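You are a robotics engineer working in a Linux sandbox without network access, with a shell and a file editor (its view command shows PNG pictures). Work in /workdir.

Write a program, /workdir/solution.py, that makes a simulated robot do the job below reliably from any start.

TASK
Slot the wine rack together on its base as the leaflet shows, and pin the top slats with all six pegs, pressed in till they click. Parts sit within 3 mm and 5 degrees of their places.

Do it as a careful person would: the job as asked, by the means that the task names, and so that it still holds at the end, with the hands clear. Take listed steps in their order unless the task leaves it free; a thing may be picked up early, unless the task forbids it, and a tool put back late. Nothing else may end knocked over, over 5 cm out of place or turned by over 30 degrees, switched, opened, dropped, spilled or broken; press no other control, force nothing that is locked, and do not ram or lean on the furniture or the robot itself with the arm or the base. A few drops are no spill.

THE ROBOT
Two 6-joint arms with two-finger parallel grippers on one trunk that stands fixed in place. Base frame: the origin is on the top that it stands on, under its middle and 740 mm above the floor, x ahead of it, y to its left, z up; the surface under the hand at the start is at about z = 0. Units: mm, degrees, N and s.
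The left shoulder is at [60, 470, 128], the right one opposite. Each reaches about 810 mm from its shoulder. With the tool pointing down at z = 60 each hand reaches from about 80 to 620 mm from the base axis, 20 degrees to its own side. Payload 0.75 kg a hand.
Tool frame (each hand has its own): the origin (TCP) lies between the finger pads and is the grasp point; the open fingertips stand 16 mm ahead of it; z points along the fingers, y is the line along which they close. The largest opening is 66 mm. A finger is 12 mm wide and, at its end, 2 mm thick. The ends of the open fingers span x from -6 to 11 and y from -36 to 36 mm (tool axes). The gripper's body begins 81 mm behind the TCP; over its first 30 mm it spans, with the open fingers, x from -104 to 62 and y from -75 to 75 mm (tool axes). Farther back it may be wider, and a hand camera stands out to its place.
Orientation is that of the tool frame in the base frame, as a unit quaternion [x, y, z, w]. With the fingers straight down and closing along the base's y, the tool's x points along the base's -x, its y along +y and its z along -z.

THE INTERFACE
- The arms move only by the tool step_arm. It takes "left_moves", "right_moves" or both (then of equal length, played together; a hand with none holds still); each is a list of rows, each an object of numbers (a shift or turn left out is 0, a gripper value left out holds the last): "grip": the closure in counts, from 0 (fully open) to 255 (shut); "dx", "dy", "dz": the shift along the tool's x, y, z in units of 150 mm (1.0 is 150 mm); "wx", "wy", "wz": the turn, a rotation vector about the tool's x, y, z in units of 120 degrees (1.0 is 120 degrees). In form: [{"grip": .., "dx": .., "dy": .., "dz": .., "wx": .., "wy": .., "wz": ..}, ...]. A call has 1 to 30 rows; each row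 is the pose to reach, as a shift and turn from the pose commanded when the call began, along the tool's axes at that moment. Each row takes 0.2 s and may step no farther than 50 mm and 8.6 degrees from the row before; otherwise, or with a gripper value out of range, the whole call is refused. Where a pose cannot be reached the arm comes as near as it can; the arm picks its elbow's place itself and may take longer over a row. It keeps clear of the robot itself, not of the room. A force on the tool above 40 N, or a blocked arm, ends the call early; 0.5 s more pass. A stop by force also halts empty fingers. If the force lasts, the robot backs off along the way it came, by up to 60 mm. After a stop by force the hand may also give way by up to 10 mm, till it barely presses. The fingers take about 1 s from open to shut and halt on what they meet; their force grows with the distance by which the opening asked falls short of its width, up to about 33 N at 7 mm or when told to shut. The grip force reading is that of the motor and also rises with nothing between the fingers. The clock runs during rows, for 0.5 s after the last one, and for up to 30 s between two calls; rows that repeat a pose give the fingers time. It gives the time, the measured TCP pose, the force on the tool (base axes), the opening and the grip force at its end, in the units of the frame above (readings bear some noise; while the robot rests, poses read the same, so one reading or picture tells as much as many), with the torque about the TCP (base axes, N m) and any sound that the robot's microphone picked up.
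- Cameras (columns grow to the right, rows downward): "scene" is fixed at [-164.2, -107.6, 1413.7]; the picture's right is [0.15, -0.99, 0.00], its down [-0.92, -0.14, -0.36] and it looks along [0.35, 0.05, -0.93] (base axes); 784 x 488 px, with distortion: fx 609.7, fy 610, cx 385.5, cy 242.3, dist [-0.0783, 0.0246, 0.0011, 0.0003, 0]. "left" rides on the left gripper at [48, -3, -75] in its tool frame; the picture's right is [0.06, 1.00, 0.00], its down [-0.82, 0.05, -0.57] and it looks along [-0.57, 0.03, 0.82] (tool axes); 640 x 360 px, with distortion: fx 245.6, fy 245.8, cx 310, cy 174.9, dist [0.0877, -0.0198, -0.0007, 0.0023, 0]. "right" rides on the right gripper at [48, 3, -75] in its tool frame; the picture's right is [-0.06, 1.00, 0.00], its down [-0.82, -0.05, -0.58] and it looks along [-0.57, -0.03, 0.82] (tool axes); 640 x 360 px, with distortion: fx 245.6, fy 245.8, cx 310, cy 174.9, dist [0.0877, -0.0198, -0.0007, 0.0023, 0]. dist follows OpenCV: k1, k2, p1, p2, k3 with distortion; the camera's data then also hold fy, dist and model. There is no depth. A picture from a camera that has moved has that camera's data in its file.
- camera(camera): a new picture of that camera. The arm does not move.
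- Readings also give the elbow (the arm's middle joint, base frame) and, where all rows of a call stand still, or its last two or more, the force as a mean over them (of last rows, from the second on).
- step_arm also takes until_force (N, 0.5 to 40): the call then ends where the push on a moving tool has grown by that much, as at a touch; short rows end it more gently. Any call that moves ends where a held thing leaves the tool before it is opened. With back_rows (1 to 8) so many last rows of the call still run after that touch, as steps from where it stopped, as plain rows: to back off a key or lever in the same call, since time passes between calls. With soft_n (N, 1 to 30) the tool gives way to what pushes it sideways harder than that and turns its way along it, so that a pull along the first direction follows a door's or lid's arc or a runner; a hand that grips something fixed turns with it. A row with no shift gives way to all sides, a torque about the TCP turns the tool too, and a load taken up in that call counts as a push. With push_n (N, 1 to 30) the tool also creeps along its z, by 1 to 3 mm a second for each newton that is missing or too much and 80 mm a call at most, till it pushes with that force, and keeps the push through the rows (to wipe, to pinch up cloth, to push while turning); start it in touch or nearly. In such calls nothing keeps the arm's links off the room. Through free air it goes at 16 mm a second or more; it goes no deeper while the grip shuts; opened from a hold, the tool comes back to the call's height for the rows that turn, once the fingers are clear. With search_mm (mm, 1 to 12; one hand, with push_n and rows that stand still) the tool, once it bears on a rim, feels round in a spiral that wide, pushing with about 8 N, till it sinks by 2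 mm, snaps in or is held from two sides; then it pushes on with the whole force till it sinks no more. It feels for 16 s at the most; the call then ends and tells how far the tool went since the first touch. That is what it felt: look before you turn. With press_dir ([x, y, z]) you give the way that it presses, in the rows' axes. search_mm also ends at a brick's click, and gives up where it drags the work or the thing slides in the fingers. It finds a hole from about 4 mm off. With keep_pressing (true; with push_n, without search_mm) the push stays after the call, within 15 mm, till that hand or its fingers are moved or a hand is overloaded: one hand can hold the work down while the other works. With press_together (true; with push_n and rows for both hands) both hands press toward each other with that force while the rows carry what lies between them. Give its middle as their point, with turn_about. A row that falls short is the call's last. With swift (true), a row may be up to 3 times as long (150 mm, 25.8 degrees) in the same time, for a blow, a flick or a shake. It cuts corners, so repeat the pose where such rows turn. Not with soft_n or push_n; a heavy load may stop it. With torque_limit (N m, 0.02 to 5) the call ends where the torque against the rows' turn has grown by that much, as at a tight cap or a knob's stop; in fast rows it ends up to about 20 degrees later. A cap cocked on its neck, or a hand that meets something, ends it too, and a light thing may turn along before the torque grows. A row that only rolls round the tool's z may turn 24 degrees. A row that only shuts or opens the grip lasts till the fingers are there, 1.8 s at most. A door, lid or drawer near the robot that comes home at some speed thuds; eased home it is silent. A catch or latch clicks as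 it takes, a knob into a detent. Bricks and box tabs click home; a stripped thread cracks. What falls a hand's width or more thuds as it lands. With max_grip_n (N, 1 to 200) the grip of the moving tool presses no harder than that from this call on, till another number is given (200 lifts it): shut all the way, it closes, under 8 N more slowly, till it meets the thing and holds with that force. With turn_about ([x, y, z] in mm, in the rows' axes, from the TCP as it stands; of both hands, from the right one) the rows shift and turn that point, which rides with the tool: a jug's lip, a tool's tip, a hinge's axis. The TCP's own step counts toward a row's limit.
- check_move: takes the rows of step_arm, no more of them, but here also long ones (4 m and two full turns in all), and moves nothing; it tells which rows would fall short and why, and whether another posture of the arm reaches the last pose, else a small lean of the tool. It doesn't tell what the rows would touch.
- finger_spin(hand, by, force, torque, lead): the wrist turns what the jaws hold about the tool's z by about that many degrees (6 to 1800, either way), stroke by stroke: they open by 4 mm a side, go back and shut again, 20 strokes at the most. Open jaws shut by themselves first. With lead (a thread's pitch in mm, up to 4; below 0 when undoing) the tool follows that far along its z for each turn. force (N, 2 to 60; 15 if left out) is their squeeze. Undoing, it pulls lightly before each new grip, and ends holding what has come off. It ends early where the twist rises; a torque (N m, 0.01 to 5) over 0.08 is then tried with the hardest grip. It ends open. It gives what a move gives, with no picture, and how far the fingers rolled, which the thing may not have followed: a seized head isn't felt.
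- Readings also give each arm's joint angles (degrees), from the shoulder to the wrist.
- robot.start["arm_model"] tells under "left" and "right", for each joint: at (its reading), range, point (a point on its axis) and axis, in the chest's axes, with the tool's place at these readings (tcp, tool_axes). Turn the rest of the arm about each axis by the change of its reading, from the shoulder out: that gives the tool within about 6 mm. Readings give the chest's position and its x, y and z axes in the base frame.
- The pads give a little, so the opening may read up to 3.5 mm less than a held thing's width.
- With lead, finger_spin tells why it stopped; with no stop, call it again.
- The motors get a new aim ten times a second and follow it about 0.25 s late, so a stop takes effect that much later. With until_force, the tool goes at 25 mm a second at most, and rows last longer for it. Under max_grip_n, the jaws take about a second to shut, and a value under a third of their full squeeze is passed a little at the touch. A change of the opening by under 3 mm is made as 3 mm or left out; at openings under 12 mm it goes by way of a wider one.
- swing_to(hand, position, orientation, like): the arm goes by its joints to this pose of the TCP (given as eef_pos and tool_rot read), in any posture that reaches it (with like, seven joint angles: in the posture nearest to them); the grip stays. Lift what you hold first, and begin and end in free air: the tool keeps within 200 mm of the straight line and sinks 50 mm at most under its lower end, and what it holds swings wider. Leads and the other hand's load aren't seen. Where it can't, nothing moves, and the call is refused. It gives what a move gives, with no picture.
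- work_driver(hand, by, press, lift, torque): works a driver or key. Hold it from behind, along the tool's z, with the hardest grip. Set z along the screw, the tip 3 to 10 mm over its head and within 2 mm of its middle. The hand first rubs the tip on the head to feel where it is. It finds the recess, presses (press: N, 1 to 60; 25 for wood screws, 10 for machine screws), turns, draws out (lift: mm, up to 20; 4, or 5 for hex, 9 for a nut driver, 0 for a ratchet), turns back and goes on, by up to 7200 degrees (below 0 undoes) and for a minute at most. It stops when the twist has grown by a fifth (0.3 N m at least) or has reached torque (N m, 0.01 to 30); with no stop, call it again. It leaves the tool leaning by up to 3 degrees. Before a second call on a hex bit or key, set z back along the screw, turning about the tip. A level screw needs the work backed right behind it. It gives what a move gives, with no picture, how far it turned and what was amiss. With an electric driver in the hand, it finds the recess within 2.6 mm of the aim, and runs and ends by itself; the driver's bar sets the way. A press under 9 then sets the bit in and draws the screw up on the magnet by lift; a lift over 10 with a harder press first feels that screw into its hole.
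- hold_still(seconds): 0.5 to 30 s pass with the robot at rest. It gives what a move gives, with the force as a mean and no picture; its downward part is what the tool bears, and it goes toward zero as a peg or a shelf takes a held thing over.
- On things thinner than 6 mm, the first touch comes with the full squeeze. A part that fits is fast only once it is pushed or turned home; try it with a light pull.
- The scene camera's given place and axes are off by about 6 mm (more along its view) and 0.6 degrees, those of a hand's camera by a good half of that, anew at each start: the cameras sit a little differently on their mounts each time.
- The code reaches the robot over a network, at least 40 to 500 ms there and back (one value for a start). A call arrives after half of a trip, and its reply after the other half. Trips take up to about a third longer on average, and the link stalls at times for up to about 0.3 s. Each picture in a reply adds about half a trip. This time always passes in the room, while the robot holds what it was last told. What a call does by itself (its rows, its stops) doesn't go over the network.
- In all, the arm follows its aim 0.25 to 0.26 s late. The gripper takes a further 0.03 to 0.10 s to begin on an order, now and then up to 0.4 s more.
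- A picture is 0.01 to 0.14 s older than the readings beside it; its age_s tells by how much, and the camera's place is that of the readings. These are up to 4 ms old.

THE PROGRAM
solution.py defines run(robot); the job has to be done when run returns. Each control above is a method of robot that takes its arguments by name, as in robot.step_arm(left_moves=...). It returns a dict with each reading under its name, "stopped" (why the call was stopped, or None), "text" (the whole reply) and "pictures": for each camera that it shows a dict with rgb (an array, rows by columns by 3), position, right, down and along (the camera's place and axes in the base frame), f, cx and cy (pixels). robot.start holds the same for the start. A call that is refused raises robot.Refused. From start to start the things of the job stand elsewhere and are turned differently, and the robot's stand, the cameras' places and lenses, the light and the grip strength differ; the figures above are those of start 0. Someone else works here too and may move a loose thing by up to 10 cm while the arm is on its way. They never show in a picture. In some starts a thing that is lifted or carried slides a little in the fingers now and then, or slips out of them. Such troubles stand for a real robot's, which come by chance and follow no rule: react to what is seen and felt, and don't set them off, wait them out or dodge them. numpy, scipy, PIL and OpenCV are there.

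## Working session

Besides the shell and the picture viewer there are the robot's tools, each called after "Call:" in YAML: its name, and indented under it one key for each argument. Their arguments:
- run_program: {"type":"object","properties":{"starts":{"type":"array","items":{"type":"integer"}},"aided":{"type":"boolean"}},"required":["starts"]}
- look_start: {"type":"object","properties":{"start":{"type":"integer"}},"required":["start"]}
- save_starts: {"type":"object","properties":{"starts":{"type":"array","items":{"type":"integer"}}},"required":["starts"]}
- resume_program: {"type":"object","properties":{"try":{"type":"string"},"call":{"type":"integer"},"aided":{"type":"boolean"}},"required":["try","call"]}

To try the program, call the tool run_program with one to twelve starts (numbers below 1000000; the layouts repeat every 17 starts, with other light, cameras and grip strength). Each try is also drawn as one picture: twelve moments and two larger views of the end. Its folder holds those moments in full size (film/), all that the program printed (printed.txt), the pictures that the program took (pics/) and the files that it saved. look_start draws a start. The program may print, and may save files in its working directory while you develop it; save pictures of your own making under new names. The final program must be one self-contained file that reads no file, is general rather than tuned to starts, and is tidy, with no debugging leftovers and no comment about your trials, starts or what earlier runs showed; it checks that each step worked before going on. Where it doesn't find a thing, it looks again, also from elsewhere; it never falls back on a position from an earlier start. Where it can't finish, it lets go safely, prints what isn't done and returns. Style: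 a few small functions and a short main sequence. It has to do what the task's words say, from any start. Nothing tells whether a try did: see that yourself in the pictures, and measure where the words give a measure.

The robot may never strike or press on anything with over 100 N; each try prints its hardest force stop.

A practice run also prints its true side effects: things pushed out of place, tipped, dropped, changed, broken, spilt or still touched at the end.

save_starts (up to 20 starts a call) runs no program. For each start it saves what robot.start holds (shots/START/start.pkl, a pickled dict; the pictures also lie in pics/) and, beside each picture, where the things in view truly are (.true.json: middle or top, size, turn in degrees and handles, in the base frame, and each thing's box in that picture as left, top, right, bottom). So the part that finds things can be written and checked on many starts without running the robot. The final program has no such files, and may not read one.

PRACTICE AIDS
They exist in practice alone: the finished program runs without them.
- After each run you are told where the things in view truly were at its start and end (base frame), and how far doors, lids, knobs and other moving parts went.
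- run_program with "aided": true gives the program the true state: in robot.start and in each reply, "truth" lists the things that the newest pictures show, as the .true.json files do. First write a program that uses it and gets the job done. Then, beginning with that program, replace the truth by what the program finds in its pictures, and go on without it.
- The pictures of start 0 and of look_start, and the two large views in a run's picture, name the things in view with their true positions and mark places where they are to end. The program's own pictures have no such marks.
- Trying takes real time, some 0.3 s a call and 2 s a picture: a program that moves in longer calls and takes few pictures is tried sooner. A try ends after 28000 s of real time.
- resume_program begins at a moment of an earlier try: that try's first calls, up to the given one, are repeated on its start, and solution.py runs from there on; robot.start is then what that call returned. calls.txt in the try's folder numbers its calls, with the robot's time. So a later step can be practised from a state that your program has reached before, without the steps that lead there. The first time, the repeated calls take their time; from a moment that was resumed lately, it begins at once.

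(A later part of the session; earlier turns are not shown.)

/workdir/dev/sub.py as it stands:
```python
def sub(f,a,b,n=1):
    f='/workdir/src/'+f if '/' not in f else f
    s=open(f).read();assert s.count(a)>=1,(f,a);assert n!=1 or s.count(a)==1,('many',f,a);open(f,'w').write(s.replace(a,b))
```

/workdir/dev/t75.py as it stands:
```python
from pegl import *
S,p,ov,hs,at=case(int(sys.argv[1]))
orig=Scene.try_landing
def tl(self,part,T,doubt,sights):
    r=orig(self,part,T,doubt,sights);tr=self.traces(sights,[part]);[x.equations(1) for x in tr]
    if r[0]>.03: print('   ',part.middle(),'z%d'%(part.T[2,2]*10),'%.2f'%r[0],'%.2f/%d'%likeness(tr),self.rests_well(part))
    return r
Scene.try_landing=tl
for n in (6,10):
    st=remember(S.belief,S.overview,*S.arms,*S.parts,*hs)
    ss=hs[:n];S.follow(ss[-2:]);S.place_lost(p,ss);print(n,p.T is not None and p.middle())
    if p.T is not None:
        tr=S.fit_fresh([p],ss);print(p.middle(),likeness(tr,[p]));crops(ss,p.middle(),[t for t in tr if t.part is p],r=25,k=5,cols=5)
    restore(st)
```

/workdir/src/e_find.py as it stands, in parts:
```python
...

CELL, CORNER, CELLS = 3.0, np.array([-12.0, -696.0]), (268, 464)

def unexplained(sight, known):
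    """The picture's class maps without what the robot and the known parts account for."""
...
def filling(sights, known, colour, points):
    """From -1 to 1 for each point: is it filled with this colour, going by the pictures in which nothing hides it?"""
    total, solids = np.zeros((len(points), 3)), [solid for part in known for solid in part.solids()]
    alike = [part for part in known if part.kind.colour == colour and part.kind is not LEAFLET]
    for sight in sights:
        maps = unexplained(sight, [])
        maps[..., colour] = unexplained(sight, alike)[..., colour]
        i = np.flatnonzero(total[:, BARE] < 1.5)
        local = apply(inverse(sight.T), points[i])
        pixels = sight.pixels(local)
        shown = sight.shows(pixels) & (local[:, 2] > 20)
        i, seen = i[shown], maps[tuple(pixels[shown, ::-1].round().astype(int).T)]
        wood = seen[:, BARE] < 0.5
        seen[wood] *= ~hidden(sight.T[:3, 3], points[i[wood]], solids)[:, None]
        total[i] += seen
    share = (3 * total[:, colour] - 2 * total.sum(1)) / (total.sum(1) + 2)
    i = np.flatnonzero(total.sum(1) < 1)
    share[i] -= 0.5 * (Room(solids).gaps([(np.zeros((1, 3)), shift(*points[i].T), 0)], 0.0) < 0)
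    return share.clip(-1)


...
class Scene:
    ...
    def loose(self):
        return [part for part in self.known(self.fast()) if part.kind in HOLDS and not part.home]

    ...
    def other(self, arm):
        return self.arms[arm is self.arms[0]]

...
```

View /tmp/p.png

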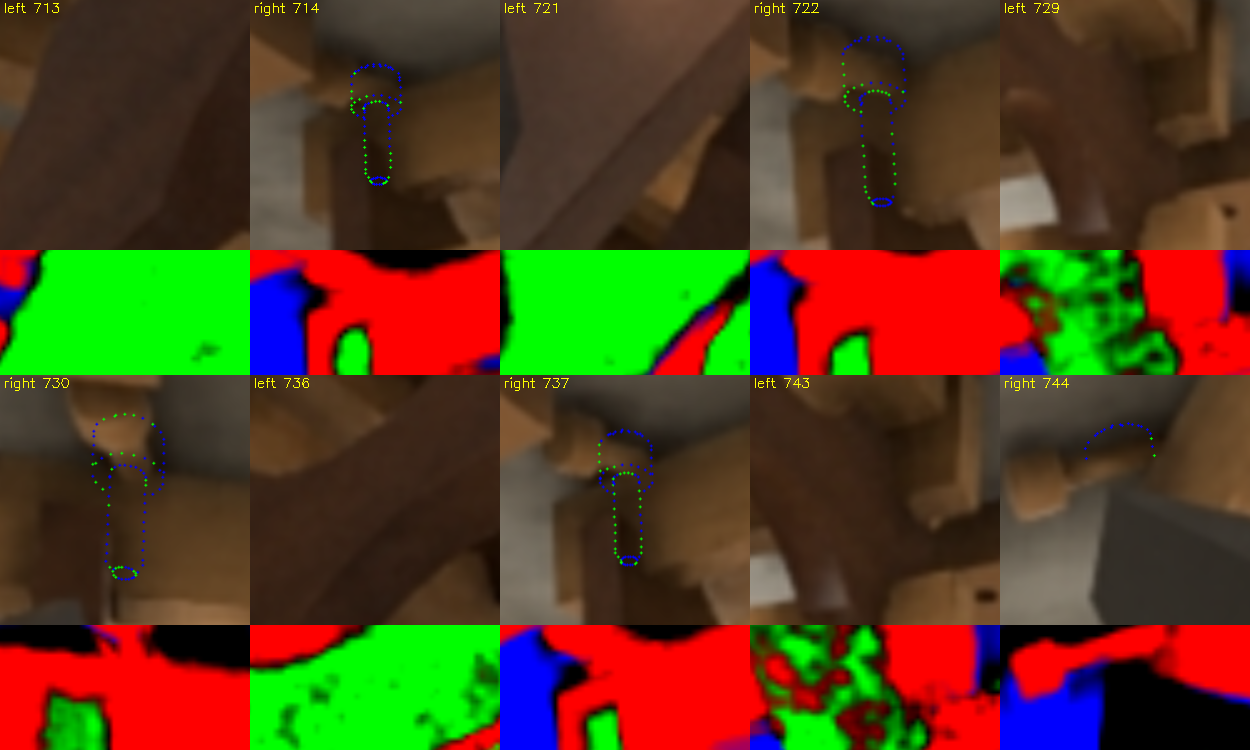

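```bash
cd /workdir; ./e <<'E'
from sub import sub
sub('e_find.py', """        for sight in sights:
            sight.classes = unexplained(sight, [other for other in self.loose() if other.kind.high[0] == kind.high[0]])
""", """        alike = others if small else [other for other in self.loose() if other.kind.high[0] == kind.high[0]]
        for sight in sights:
            sight.classes = unexplained(sight, alike)
""")
sub('e_find.py', "np.array([-12.0, -696.0]), (268, 464)", "np.array([-60.0, -696.0]), (284, 464)")
E
cd dev; python3 t75.py 1; python3 t74.py 0 1 2 3 4 6 7 8 9
```

```text
    [ 478.6 -150.6    6.4] z1 0.10 0.23/59 True
    [ -69.9 -112.8    6.5] z1 0.33 0.27/20 True
    [ 475.1 -150.6   18.2] z-9 0.08 0.13/83 True
    [-44.8 -97.8  20.2] z-9 0.12 0.29/27 True
    [ -62.7 -106.4   20.5] z-9 0.38 0.36/26 True
    [ 469.1 -158.5    5.9] z1 0.06 0.18/78 True
    [ -70.7 -111.1    7.3] z1 0.29 0.31/20 True
    [ 473.7 -153.6   19. ] z-9 0.08 0.17/80 True
    [-48.9 -98.5  20.1] z-9 0.14 0.21/26 True
    [ -66.3 -108.2   19.3] z-9 0.38 0.33/26 True
6 [ -62.7 -106.4   20.5]
[ -61.9 -106.5   20.5] (np.float64(0.3959251177706486), np.float64(26.344516044777503))
    [ 479.9 -147.9    4.4] z1 0.12 0.30/112 True
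    [-45.5 -97.   21.8] z-9 0.13 0.30/27 True
    [ -66.6 -108.5   19.8] z-9 0.38 0.31/26 True
    [ 461.4 -153.5    5.6] z1 0.08 0.26/138 True
    [ -50.7 -101.4   19.6] z-9 0.14 0.33/26 True
    [ -65.3 -107.6   19.8] z-9 0.38 0.38/26 True
10 [ -66.6 -108.5   19.8]
[ -65.8 -108.5   19.7] (np.float64(0.3365199110119346), np.float64(26.17979621159507))
 0 [396 267  19] | 2: [399 269  19] z-9 0.86/34 | 4: none 4s | 6: [400 269  19] z-9 0.86/107 | 10: none 7s | 14: [-71  72  19] z-9 0.59/15
 1 [ 450 -160    6] | 2: none 3s | 4: none 3s | 6: none 5s | 10: none 6s | 14: none 7s
 2 [ 509 -156   19] | 2: [ 504 -159   18] z-9 0.91/35 | 4: [ 504 -159   18] z-9 0.88/64 | 6: [ 504 -159   18] z-9 0.84/121 | 10: [ 504 -159   18] z-9 0.80/217 | 14: [ 504 -159   18] z-9 0.77/163
 3 [491   0   7] | 2: [494  -4   6] z1 0.76/66 | 4: [494  -4   6] z1 0.73/92 | 6: [494  -4   6] z1 0.77/142 | 10: [494  -4   6] z1 0.78/225 | 14: [494  -4   6] z1 0.78/145
 4 0.0 | 2: none 4s | 4: none 4s | 6: none 5s | 10: none 6s | 14: none 6s
 6 [467  64   7] | 2: [466  60   5] z1 0.79/37
 7 [238. -85.   7.] | 2: [238 -85   7] z1 0.76/72
 8 [147. -37.   7.] | 2: [147 -37   6] z1 0.75/99
 9 [284. -73.   7.] | 2: [284 -73   7] z1 0.74/74
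```

View /tmp/p.png

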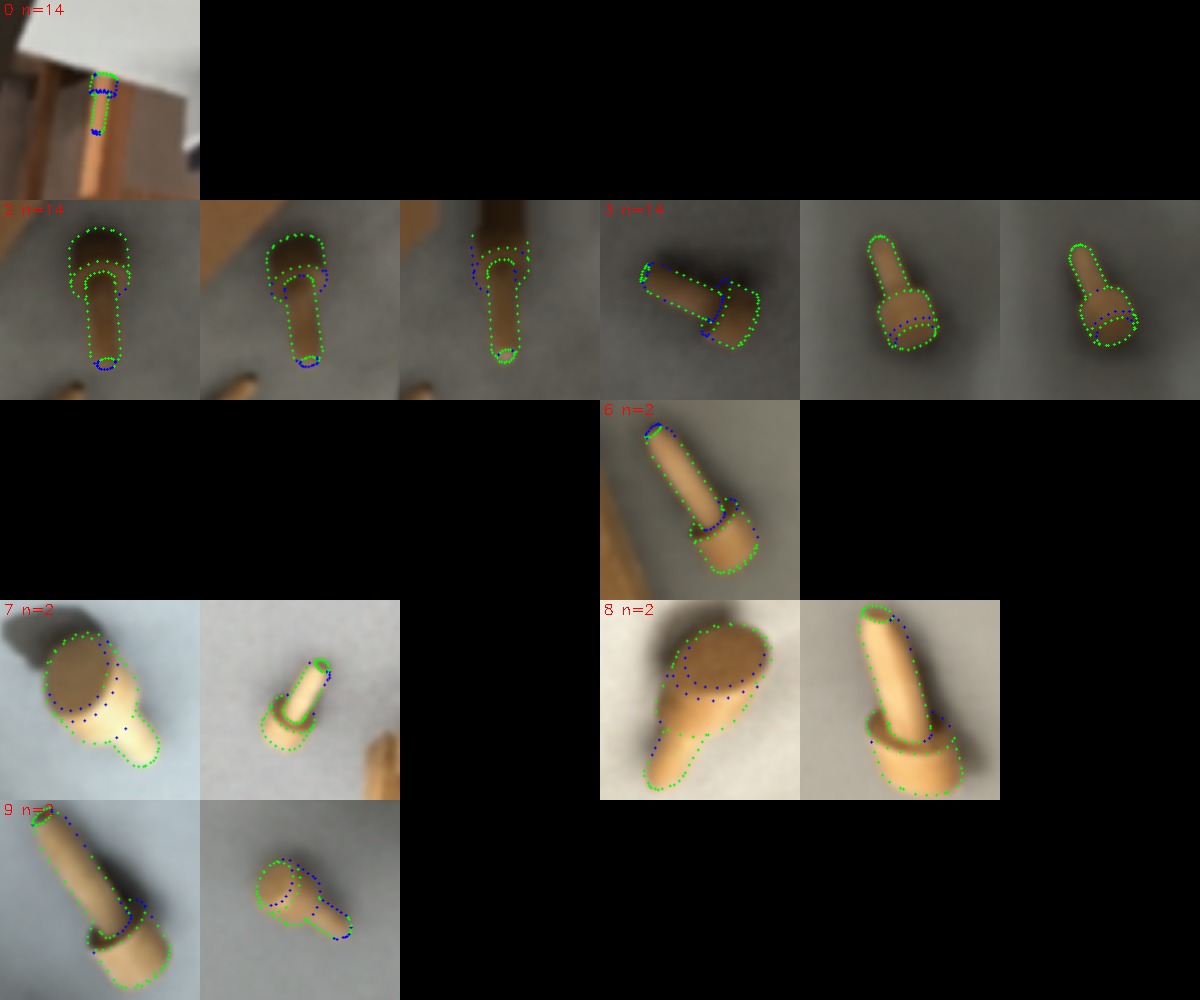

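```bash
cd /workdir; ls; ls runs | tail -20; cat dev/cfg.json; wc -l src/*; diff -r bak/src_033 src
```

```text
bak
build.py
dev
e
pics
runs
shots
solution.py
src
start0
v
034_start92
034_start93
034_start94
034_start95
034_start96
034_start97
034_start98
034_start99
035_start102
035_start103
035_start104
035_start105
035_start106
035_start107
035_start108
035_start109
035_start110
035_start111
035_start112
035_start113
{"drop":["rail","notched board","drilled board","slat","peg"],"dropp":0.3,"dropat":[0,0.8],"misses":3,"overlays":false}
    87 src/a_math.py
   157 src/b_shapes.py
   161 src/c_arm.py
   290 src/d_vision.py
   440 src/e_find.py
   259 src/f_plan.py
   245 src/g_rack.py
   185 src/h_robot.py
   407 src/i_job.py
  2231 total
diff -r bak/src_033/b_shapes.py src/b_shapes.py
118a119,127
>     def ways_to_land(self):
>         """How a part may come to rest: as usual, on its head if it is a peg, or on a side if it is a plank."""
>         angles = {PEG: [180], RAIL: [90], SLAT: [90], NOTCHED: [90], DRILLED: [90, -90]}.get(self, [])
>         return [self.rest] + [self.lying(turn('x', angle)) for angle in angles]
> 
>     def end_for_end(self, T):
>         about = shift(*apply(T, self.middle))
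>         return about @ turn('z', 180) @ inverse(about) @ T
> 
diff -r bak/src_033/c_arm.py src/c_arm.py
5c5
< LOWEST = np.array([-150, -75, 15, -170, 12, -170.0])
---
> LOWEST = np.array([-150, -75, 20, -170, 12, -170.0])
45,46c45,46
< def unchain(T):
<     """Joint angles for tool poses seen from the shoulder; NaN where they are too far."""
---
> def unchain(T, too_far=1.0):
>     """Joint angles for tool poses seen from the shoulder. Where they are too far, the elbow's cosine is too_far."""
50c50
<     bend = np.arccos(np.where(np.abs(cosine) <= 1, cosine, np.nan))
---
>     bend = np.arccos(np.where(np.abs(cosine) <= 1, cosine, too_far))
110c110
<         q = unchain(inverse(self.root) @ T) - self.offset
---
>         q = unchain(inverse(self.root) @ T, np.nan) - self.offset
diff -r bak/src_033/d_vision.py src/d_vision.py
42c42
<         return self.kind is not PEG and self.T[2, 2] < 0.7
---
>         return self.T[2, 2] < (-0.7 if self.kind is PEG else 0.7)
diff -r bak/src_033/e_find.py src/e_find.py
3c3
< CELL, CORNER, CELLS = 3.0, np.array([-12.0, -696.0]), (268, 464)
---
> CELL, CORNER, CELLS = 3.0, np.array([-60.0, -696.0]), (284, 464)
286c286
<         kind, others, last = part.kind, self.known(), part.last_seen
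---
>         kind, others, last, small = part.kind, self.known(), part.last_seen, part.kind is PEG
287a288
>         alike = others if small else [other for other in self.loose() if other.kind.high[0] == kind.high[0]]
289,294c290,293
<             sight.classes = unexplained(sight, [other for other in self.loose() if other.kind.high[0] == kind.high[0]])
<         fits = [self.try_landing(part, last.T, 0.5, sights)]
<         if kind is not PEG:
<             rests = [kind.lying(turn('x', angle)) for angle in (0, 90, -90)[:3 - (kind in REVERSIBLE)]]
<             fits += [self.try_landing(part, T, 0.5, sights)
<                      for rest in rests for T in candidates(sights, others, kind, rest)[:3]]
---
>             sight.classes = unexplained(sight, alike)
>         poses = [T for rest in kind.ways_to_land() for T in candidates(sights, others, kind, rest)[:3]]
>         fits = [self.try_landing(part, T, 0.5, sights) for T in [last.T, *poses, *map(kind.end_for_end, poses * small)]]
>         if kind in HOLDS and not small:
300,301c299,300
<         self.unsettle(part, 2.0)
<         if worth < 0.2 or not self.rests_well(part):
---
>         self.unsettle(part, 0.3 if small else 2.0)
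>         if worth < (0.1 if small else 0.2) or not self.rests_well(part):
323,324c322
<         about = shift(*part.middle())
<         for T in [T] + [about @ turn('z', 180) @ inverse(about) @ T] * small:
---
>         for T in [T] + [PEG.end_for_end(T)] * small:
diff -r bak/src_033/f_plan.py src/f_plan.py
52,54c52,55
<                 A = self.into[k] @ poses[near]
<                 exact = self.solids[k].distance(points @ np.swapaxes(A[:, :3, :3], 1, 2) + A[:, None, :3, 3])
<                 gap[near] = np.minimum(gap[near], exact.min(1) - extra)
---
>                 for i in np.array_split(near, 1 + len(near) // 1000):
>                     A = self.into[k] @ poses[i]
>                     exact = self.solids[k].distance(points @ np.swapaxes(A[:, :3, :3], 1, 2) + A[:, None, :3, 3])
>                     gap[i] = np.minimum(gap[i], exact.min(1) - extra)
diff -r bak/src_033/g_rack.py src/g_rack.py
223c223,225
<     costs = [rate_holds(arm, kind, goals[free], scene.room(arm, solids), HOLDS[kind].suit(part.T)) for arm in scene.arms]
---
>     holds = HOLDS[kind].suit(part.T)
>     holds &= RANDOM.uniform(0, holds.sum(), len(holds)) < 150
>     costs = [rate_holds(arm, kind, goals[free], scene.room(arm, solids), holds) for arm in scene.arms]
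diff -r bak/src_033/h_robot.py src/h_robot.py
166a167
>             worth += np.cos(np.radians(lean)) + RANDOM.uniform(0, 0.3, len(q))
diff -r bak/src_033/i_job.py src/i_job.py
148d147
<     rig.scene.set_down(part, spot, 4.0 if part.kind is PEG else 2.0)
149a149
>     rig.scene.set_down(part, spot, 4.0 if part.kind is PEG else 2.0)
```

```bash
cd /workdir; cat src/a_math.py src/b_shapes.py src/c_arm.py
```

```text
"""Builds the wine rack: rails, notched boards, rails, drilled boards, slats, pegs.

All lengths are in mm and all angles in degrees. Poses are 4 x 4 matrices in the base frame.
"""
import contextlib
import copy

import cv2
import numpy as np
from scipy.sparse.csgraph import dijkstra
from scipy.spatial import ConvexHull
from scipy.spatial.transform import Rotation

cv2.setNumThreads(1)
RANDOM = np.random.default_rng(0)


class Trouble(Exception):
    """A step did not work out."""


class NoWay(Trouble):
    """An arm cannot get to where it is wanted."""


# ---------------------------------------------------------------- poses

def shift(x=0.0, y=0.0, z=0.0):
    T = np.zeros(np.broadcast(x, y, z).shape + (4, 4)) + np.eye(4)
    T[..., 0, 3], T[..., 1, 3], T[..., 2, 3] = x, y, z
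    return T


def turn(axis, degrees):
    a = np.radians(degrees)
    i, j = {'x': (1, 2), 'y': (2, 0), 'z': (0, 1)}[axis]
    T = np.zeros(np.shape(a) + (4, 4)) + np.eye(4)
    T[..., i, i] = T[..., j, j] = np.cos(a)
    T[..., j, i], T[..., i, j] = np.sin(a), -np.sin(a)
    return T


def inverse(T):
    out = np.zeros_like(T) + np.eye(4)
    out[..., :3, :3] = np.swapaxes(T[..., :3, :3], -1, -2)
    out[..., :3, 3:] = -out[..., :3, :3] @ T[..., :3, 3:]
    return out


def apply(T, points):
    return points @ T[:3, :3].T + T[:3, 3]


def twist(v):
    """The pose for a shift and a rotation vector."""
    T = shift(v[..., 0], v[..., 1], v[..., 2])
    T[..., :3, :3] = Rotation.from_rotvec(v[..., 3:], degrees=True).as_matrix()
    return T


def untwist(T):
    return np.concatenate([T[..., :3, 3], Rotation.from_matrix(T[..., :3, :3]).as_rotvec(degrees=True)], -1)


def carry_over(T):
    """Maps a small twist in the parent's axes to the same motion in the axes of T."""
    R = T[:3, :3].T
    return np.block([[R, np.radians(R @ np.cross(np.eye(3), T[:3, 3]).T)], [np.zeros((3, 3)), R]])


def norm(v):
    return np.sqrt((v * v).sum(-1))


def unit(v):
    return v / (norm(v)[..., None] + 1e-12)


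def pointing(x, y, z, heading=0.0, lean=0.0, spin=0.0):
    """A tool pose with the fingers down, leaning towards a heading."""
    return shift(x, y, z) @ turn('z', heading) @ turn('y', 180 - np.asarray(lean)) @ turn('z', spin)


def combinations(*ranges):
    return [a.ravel() for a in np.meshgrid(*ranges, indexing='ij')]


# ---------------------------------------------------------------- shapes
# An edge sample is a row of: point, tangent, the normals of its two faces, length.

class Hull:
    """A convex solid."""

    def __init__(self, corners):
        corners = np.array(corners, float)
        self.planes = np.unique(ConvexHull(corners).equations.round(4), axis=0)
        self.corners, self.low, self.high, self.T = corners, corners.min(0), corners.max(0), np.eye(4)

    def distance(self, points):
        return (points @ self.planes[:, :3].T + self.planes[:, 3]).max(-1)


class Prism:
    """An anticlockwise outline in x and z, swept along y."""

    def __init__(self, outline, thickness, T=np.eye(4)):
        flat = np.array(outline, float)
        self.corners, self.half, self.T = np.insert(flat, 1, 0, axis=1), thickness / 2, T
        self.low, self.high = self.corners.min(0) - [0, self.half, 0], self.corners.max(0) + [0, self.half, 0]
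        mask = np.zeros(np.ceil(np.ptp(flat, axis=0)[::-1] * 2).astype(int) + 9, np.uint8)
        cv2.fillPoly(mask, [np.round(((flat - flat.min(0)) * 2 + 4) * 16).astype(np.int32)], 1, shift=4)
        outside, inside = (cv2.distanceTransform(m, cv2.DIST_L2, 5) for m in (1 - mask, mask))
        self.field = (outside - inside + mask) / 2

    def distance(self, points):
        nearest = np.clip(points, self.low, self.high)
        cell = ((nearest - self.low) * 2 + 4.5).astype(int)
        flat = self.field[cell[..., 2], cell[..., 0]] + norm((points - nearest)[..., ::2])
        return np.maximum(flat, np.abs(points[..., 1]) - self.half)

    def edges(self, step):
        sides = np.roll(self.corners, -1, 0) - self.corners
        across = np.array([0, 1.0, 0])
        normals, rows = np.cross(across, unit(sides)), []
        for k, (corner, side) in enumerate(zip(self.corners, sides)):
            for face in (across, -across):
                rows += line_samples(corner + self.half * face, side, normals[k], face, step)
            rows += line_samples(corner - self.half * across, 2 * self.half * across, normals[k], normals[k - 1], step)
        rows = np.array(rows)
        rows[:, :12] = (rows[:, :12].reshape(-1, 3) @ self.T[:3, :3].T).reshape(-1, 12)
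        rows[:, :3] += self.T[:3, 3]
        return rows


def line_samples(start, run, normal, other_normal, step):
    count = max(1, round(norm(run) / step))
    return [np.r_[start + run * (k + 0.5) / count, unit(run), normal, other_normal, norm(run) / count]
            for k in range(count)]


def lathe_edges(profile, x=0.0, y=0.0, sides=20):
    """Edges of a profile of (radius, z) turned about a vertical axis."""
    points = np.insert(np.array(profile, float), 1, 0, axis=1)
    runs = np.diff(points, axis=0)
    normals, rows = np.cross([0, 1.0, 0], unit(runs)), []
    for k in range(sides):
        R, before, after = (turn('z', 360 * (k + d) / sides)[:3, :3] for d in (0, -0.5, 0.5))
        for i in range(1, len(runs)):
            rows.append(np.r_[R @ points[i], R[:, 1], R @ normals[i - 1], R @ normals[i],
                              2 * np.pi * points[i, 0] / sides])
            if runs[i, 2] > 0:
                rows += line_samples(R @ points[i], R @ runs[i], before @ normals[i], after @ normals[i], 2.5)
    return np.array(rows) + np.r_[x, y, np.zeros(11)]


def hole_edges(x, y, z, radius):
    return lathe_edges([(radius + 1, z), (radius, z), (radius, z - 1)], x, y, 14)


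def round_hull(profile):
    return Hull([(r * np.cos(a), r * np.sin(a), z) for r, z in profile for a in np.arange(12) * np.pi / 6])


def box_hull(low, high):
    return Hull(np.stack(combinations(*zip(low, high)), 1))


def notch(x, width=16.0, depth=8.0):
    """A chamfered cut, as (x, depth) from right to left."""
    half = [(width / 2 + 2, 0), (width / 2, 2), (width / 2, depth)]
    return [(x + a, d) for a, d in half] + [(x - a, d) for a, d in half[::-1]]


def scallop(x, radius=38.4, depth=18.1):
    angles = np.linspace(1, -1, 9) * np.arccos(1 - depth / radius)
    return list(zip(x + radius * np.sin(angles), depth - radius + radius * np.cos(angles)))


def plank(length, height, thickness, top=(), bottom=(), T=np.eye(4)):
    half = length / 2
    outline = [(-half, 0)] + [(-x, d) for x, d in bottom] + [(half, 0), (half, height)]
    return Prism(outline + [(x, height - d) for x, d in top] + [(-half, height)], thickness, T)


LIGHT, DARK, BARE = range(3)
HALF_SPAN, RAIL_GAP, SLAT_PITCH = 105.0, 58.0, 56.0


class Kind:
    """What the parts of one sort share: shape, colour, and how they rest on the table."""

    def __init__(self, name, colour, wood, extra_edges=(), rest=np.eye(4), backing=()):
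        self.name, self.colour, self.wood, self.solids, self.rest = name, colour, wood, [*wood, *backing], rest
        self.edges = np.vstack([s.edges(5.0) for s in wood if isinstance(s, Prism)] + list(extra_edges))
        self.points = np.vstack([self.edges[::2, :3]] + [solid.corners for solid in backing])
        self.low, self.high = self.edges[:, :3].min(0), self.edges[:, :3].max(0)
        self.middle = (self.low + self.high) / 2
        self.inner_points = np.vstack([self.points, (self.points + self.middle) / 2])
        self.flip = shift(*self.middle) @ turn('x', 180) @ shift(*-self.middle)

    def lying(self, R):
        """The pose in which the part, turned by R, rests on the table."""
        x, y, _ = apply(R, self.middle)
        return shift(-x, -y, -apply(R, self.points)[:, 2].min()) @ R

    def ways_to_land(self):
        """How a part may come to rest: as usual, on its head if it is a peg, or on a side if it is a plank."""
        angles = {PEG: [180], RAIL: [90], SLAT: [90], NOTCHED: [90], DRILLED: [90, -90]}.get(self, [])
        return [self.rest] + [self.lying(turn('x', angle)) for angle in angles]

    def end_for_end(self, T):
        about = shift(*apply(T, self.middle))
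        return about @ turn('z', 180) @ inverse(about) @ T

    def righted(self, T):
        """A part that is the same either way up never counts as upside down."""
        return np.where(self in REVERSIBLE and T[..., 2:3, 2:3] < -0.7, T @ self.flip, T)


def distance_to(solids, points):
    return np.min([solid.distance(apply(inverse(solid.T), points)) for solid in solids], 0)


BOARD_CUTS = notch(RAIL_GAP) + notch(-RAIL_GAP)
RAIL_CUTS = notch(HALF_SPAN) + scallop(44) + scallop(-44) + notch(-HALF_SPAN)
GROOVES = [p for k in (1, 0, -1) for p in notch(k * SLAT_PITCH, 40.6, 3)]
PEG_SHAFT, PEG_HEAD = [(2.5, 0), (4, 3), (4, 26)], [(8, 26), (8, 36.5), (6.5, 38)]

BASE = Kind('base', LIGHT, [plank(195, 15.5, 160)] + [
    plank(170, 36, 15, BOARD_CUTS, T=shift(x) @ turn('z', 90)) for x in (-HALF_SPAN, HALF_SPAN)])
RAIL = Kind('rail', DARK, [plank(250, 56, 15, RAIL_CUTS, RAIL_CUTS)])
NOTCHED = Kind('notched board', LIGHT, [plank(170, 76, 15, BOARD_CUTS, BOARD_CUTS)])
DRILLED = Kind('drilled board', LIGHT, [plank(170, 76, 15, GROOVES, BOARD_CUTS)],
               [hole_edges(k * SLAT_PITCH, 0, 73, 4.0) for k in (-1, 0, 1)])
SLAT = Kind('slat', DARK, [plank(250, 12, 40)], [hole_edges(x, 0, 12, 4.3) for x in (-HALF_SPAN, HALF_SPAN)])
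PEG = Kind('peg', LIGHT, [round_hull(PEG_SHAFT), round_hull(PEG_HEAD)],
           [lathe_edges([(0, 0)] + PEG_SHAFT + PEG_HEAD + [(0, 38)])], rest=shift(-18.7, 0, 3.2) @ turn('y', 80))
REVERSIBLE = (RAIL, NOTCHED, SLAT)
HOLDER = Kind('peg holder', LIGHT, [plank(124, 22, 68)])
# The leaflet is known by its dark drawing of the rack from above.
LEAFLET = Kind('leaflet', DARK, [plank(101, 64, 6, T=turn('x', -30) @ shift(0, 2.5, 16))],
               backing=[Hull([(x, y, z) for x in (-312, 109) for y, z in ((0, 0), (153, 266), (195, 0))])])


# ---------------------------------------------------------------- arms

UPPER_ARM, ELBOW_OFFSET, FOREARM, HAND = 300.0, 60.0, 300.0, 199.7
JOINT_AXES = (2, 1, 1, 2, 1, 2)
LOWEST = np.array([-150, -75, 20, -170, 12, -170.0])
HIGHEST = np.array([150, 69, 170, 170, 123, 170.0])
OPEN = 66.0
# A joint comes to rest SAG beyond its command, and friction holds it back by STICK. Both have a fixed part
# and a part for each 100 mm of the lever by which the hand's weight acts on the joint.
SAG = np.array([[0, -0.15, 0.33, 0, 0, 0], [0, 0.32, 0, 0.42, 0.25, 0]])
STICK = np.array([[0.16, 0.25, 0.37, 0.13, 0.22, 0.15], [0, 0.17, 0, 0, 0, 0]])
STIFFNESS = np.array([5.0, 4.6, 4.3, 1.9, 2.6, 0.25])  # N m for a degree
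NEGLIGIBLE = np.array([0.045, 0.045, 0.06, 0.15, 0.1, 0.25])

TIP_X, TIP_WIDTH = 3.2, 12.4
FINGER_CORNERS = [(TIP_X * (z > 0) + side * x, y, z) for side in (-1, 1) for x, y, z in (
    (TIP_WIDTH / 2, 0, 16), (TIP_WIDTH / 2, 2, 16), (16.5, 26, -34), (24, 28, -48), (31, 0, -57), (24, 28, -60),
    (20, 35, -81), (18, 0, -81))]
FINGERS = [Hull(np.array(FINGER_CORNERS) * [1, side, 1]) for side in (1, -1)]
LINK_BOXES = [
    (0, (-55, -60, -70), (55, 60, 30)),
    (1, (-20, -25, 0), (20, 25, 300)),
    (2, (-80, -55, -25), (25, 55, 60)),
    (2, (-20, -28, 60), (20, 28, 170)),
    (3, (-28, -35, -130), (28, 35, 22)),
    (4, (-28, -34, -12), (45, 34, 70)),
    (5, (-35, -25, -132), (25, 25, -105)),
    (5, (-22, -76, -108), (22, 76, -78)),
    (5, (22, -10, -88), (61, 10, -66)),
    (5, (-105, -24, -140), (-35, 24, -88))]
LINKS = [(frame, box_hull(low, high)) for frame, low, high in LINK_BOXES]


def chain(q):
    """The six link frames, seen from the shoulder; the last is the tool."""
    F = [turn('z', q[..., 0])]
    F.append(F[-1] @ turn('y', q[..., 1]))
    F.append(F[-1] @ shift(ELBOW_OFFSET, 0, UPPER_ARM) @ turn('y', q[..., 2]))
    F.append(F[-1] @ shift(0, 0, FOREARM) @ turn('z', q[..., 3]))
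    F.append(F[-1] @ turn('y', q[..., 4]))
    F.append(F[-1] @ turn('z', q[..., 5]) @ shift(0, 0, HAND))
    return F


def unchain(T, too_far=1.0):
    """Joint angles for tool poses seen from the shoulder. Where they are too far, the elbow's cosine is too_far."""
    wrist = T[..., :3, 3] - HAND * T[..., :3, 2]
    upper, kink = np.hypot(UPPER_ARM, ELBOW_OFFSET), np.arctan2(ELBOW_OFFSET, UPPER_ARM)
    cosine = (norm(wrist) ** 2 - upper ** 2 - FOREARM ** 2) / (2 * upper * FOREARM)
    bend = np.arccos(np.where(np.abs(cosine) <= 1, cosine, too_far))
    raised = (np.arctan2(norm(wrist[..., :2]), wrist[..., 2]) - kink
              - np.arctan2(FOREARM * np.sin(bend), upper + FOREARM * np.cos(bend)))
    waist, shoulder, elbow = np.degrees([np.arctan2(wrist[..., 1], wrist[..., 0]), raised, bend + kink])
    M = inverse(turn('z', waist) @ turn('y', shoulder + elbow)) @ T
    hand = np.degrees([np.arctan2(M[..., 1, 2], M[..., 0, 2]), np.arccos(np.clip(M[..., 2, 2], -1, 1)),
                       np.arctan2(M[..., 2, 1], -M[..., 2, 0])])
    return np.stack([waist, shoulder, elbow, *hand], -1)


def joint_torques(q, along, force):
    """What a force on the hand, this far from the wrist, does to each joint (N m)."""
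    F = chain(q)
    point = (F[5] @ shift(0, 0, along - HAND))[..., :3, 3]
    return np.stack([np.cross(f[..., :3, axis], point - f[..., :3, 3]) @ force / 1000
                     for f, axis in zip(F, JOINT_AXES)], -1)


def lag(q, ways):
    """How far the joints are commanded beyond q to get there, each moving one way or the other or not at all."""
    levers = joint_torques(q, 100, [0, 0, -10])
    return ways * (STICK[0] + STICK[1] * levers) - SAG[0] - SAG[1] * levers


def picture_pose(picture):
    T = shift(*picture['position'])
    T[:3, :3] = Rotation.from_matrix(np.array([picture[k] for k in ('right', 'down', 'along')]).T).as_matrix()
    return T


class Arm:
    """One arm with its camera, and what has been learnt about its true geometry."""
    DOUBT = np.r_[[3.0] * 6, 5, 5, 5, 0.4, 0.4, 0.01, 3, 3, 5, 0.5, 0.5, 0.5]

    def __init__(self, name, side, start):
        self.name, self.side = name, side
        self.shoulder = self.root = shift(60, 470 * side, 128)
        self.offset = np.zeros(6)
        self.read(start)
        self.given_mount = self.mount = inverse(self.as_read(self.q)) @ picture_pose(start['pictures'][name])
        self.command, self.bias, self.ways = self.q, np.zeros(6), np.zeros(6)
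        self.load = self.grip = self.thickness = None

    def read(self, reply):
        T = shift(*reply[self.name + '_eef_pos'])
        T[:3, :3] = Rotation.from_quat(reply[self.name + '_tool_rot']).as_matrix()
        self.q = unchain(inverse(self.shoulder) @ T)
        self.width, self.angles = reply[self.name + '_width'], reply[self.name + '_joint angles']

    def as_read(self, q):
        return self.shoulder @ chain(q)[5]

    def frames(self, q):
        return [self.root @ F for F in chain(q + self.offset)]

    def pose(self):
        return self.frames(self.q)[5]

    def solve(self, T):
        """The joint readings that truly put the tool at T; NaN where it cannot get."""
        q = unchain(inverse(self.root) @ T, np.nan) - self.offset
        return np.where(np.all((q > LOWEST) & (q < HIGHEST), -1)[..., None], q, np.nan)

    def commands_for(self, postures):
        """The joint commands that make the arm pass through these postures in spite of sag and friction."""
        drift, ways = 0, []
        for step in np.diff(np.vstack([self.q, postures]), axis=0):
            drift = np.clip(drift + step / NEGLIGIBLE, -1, 1)
            ways.append(np.round(0.55 * drift))
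        self.ways = ways[-1]
        return postures + lag(postures, np.array(ways)) - self.bias

    def parked(self):
        return unchain(inverse(self.shoulder) @ pointing(270, 440 * self.side, 310, -60 * self.side, 5))

    def solids(self, q, opening=None):
        F, half = self.frames(q), (self.width if opening is None else opening) / 2
        fingers = [(hull, F[5] @ shift(0, side * half)) for hull, side in zip(FINGERS, (1, -1))]
        return fingers + [(hull, F[k]) for k, hull in LINKS]

    def posture_at(self, picture):
        return unchain(inverse(self.shoulder) @ picture_pose(picture) @ inverse(self.given_mount))

    def camera(self, q):
        """The camera's pose, and how it changes with the unknowns."""
        F = self.frames(q)
        T = F[5] @ self.mount
        joints = [carry_over(inverse(f) @ T)[:, 3 + axis] for f, axis in zip(F, JOINT_AXES)]
        return T, np.c_[np.array(joints).T, carry_over(inverse(self.root) @ T), np.eye(6)]

    def nudge(self, step):
        self.offset = self.offset + step[:6]
        self.root, self.mount = self.root @ twist(step[6:12]), self.mount @ twist(step[12:])


class SceneCamera:
    DOUBT = np.array([6, 6, 12, 0.6, 0.6, 0.6])
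    name = 'scene'

    def __init__(self, start):
        self.T = picture_pose(start['pictures']['scene'])

    def posture_at(self, picture):
        return None

    def camera(self, q):
        return self.T, np.eye(6)

    def nudge(self, step):
        self.T = self.T @ twist(step)
```

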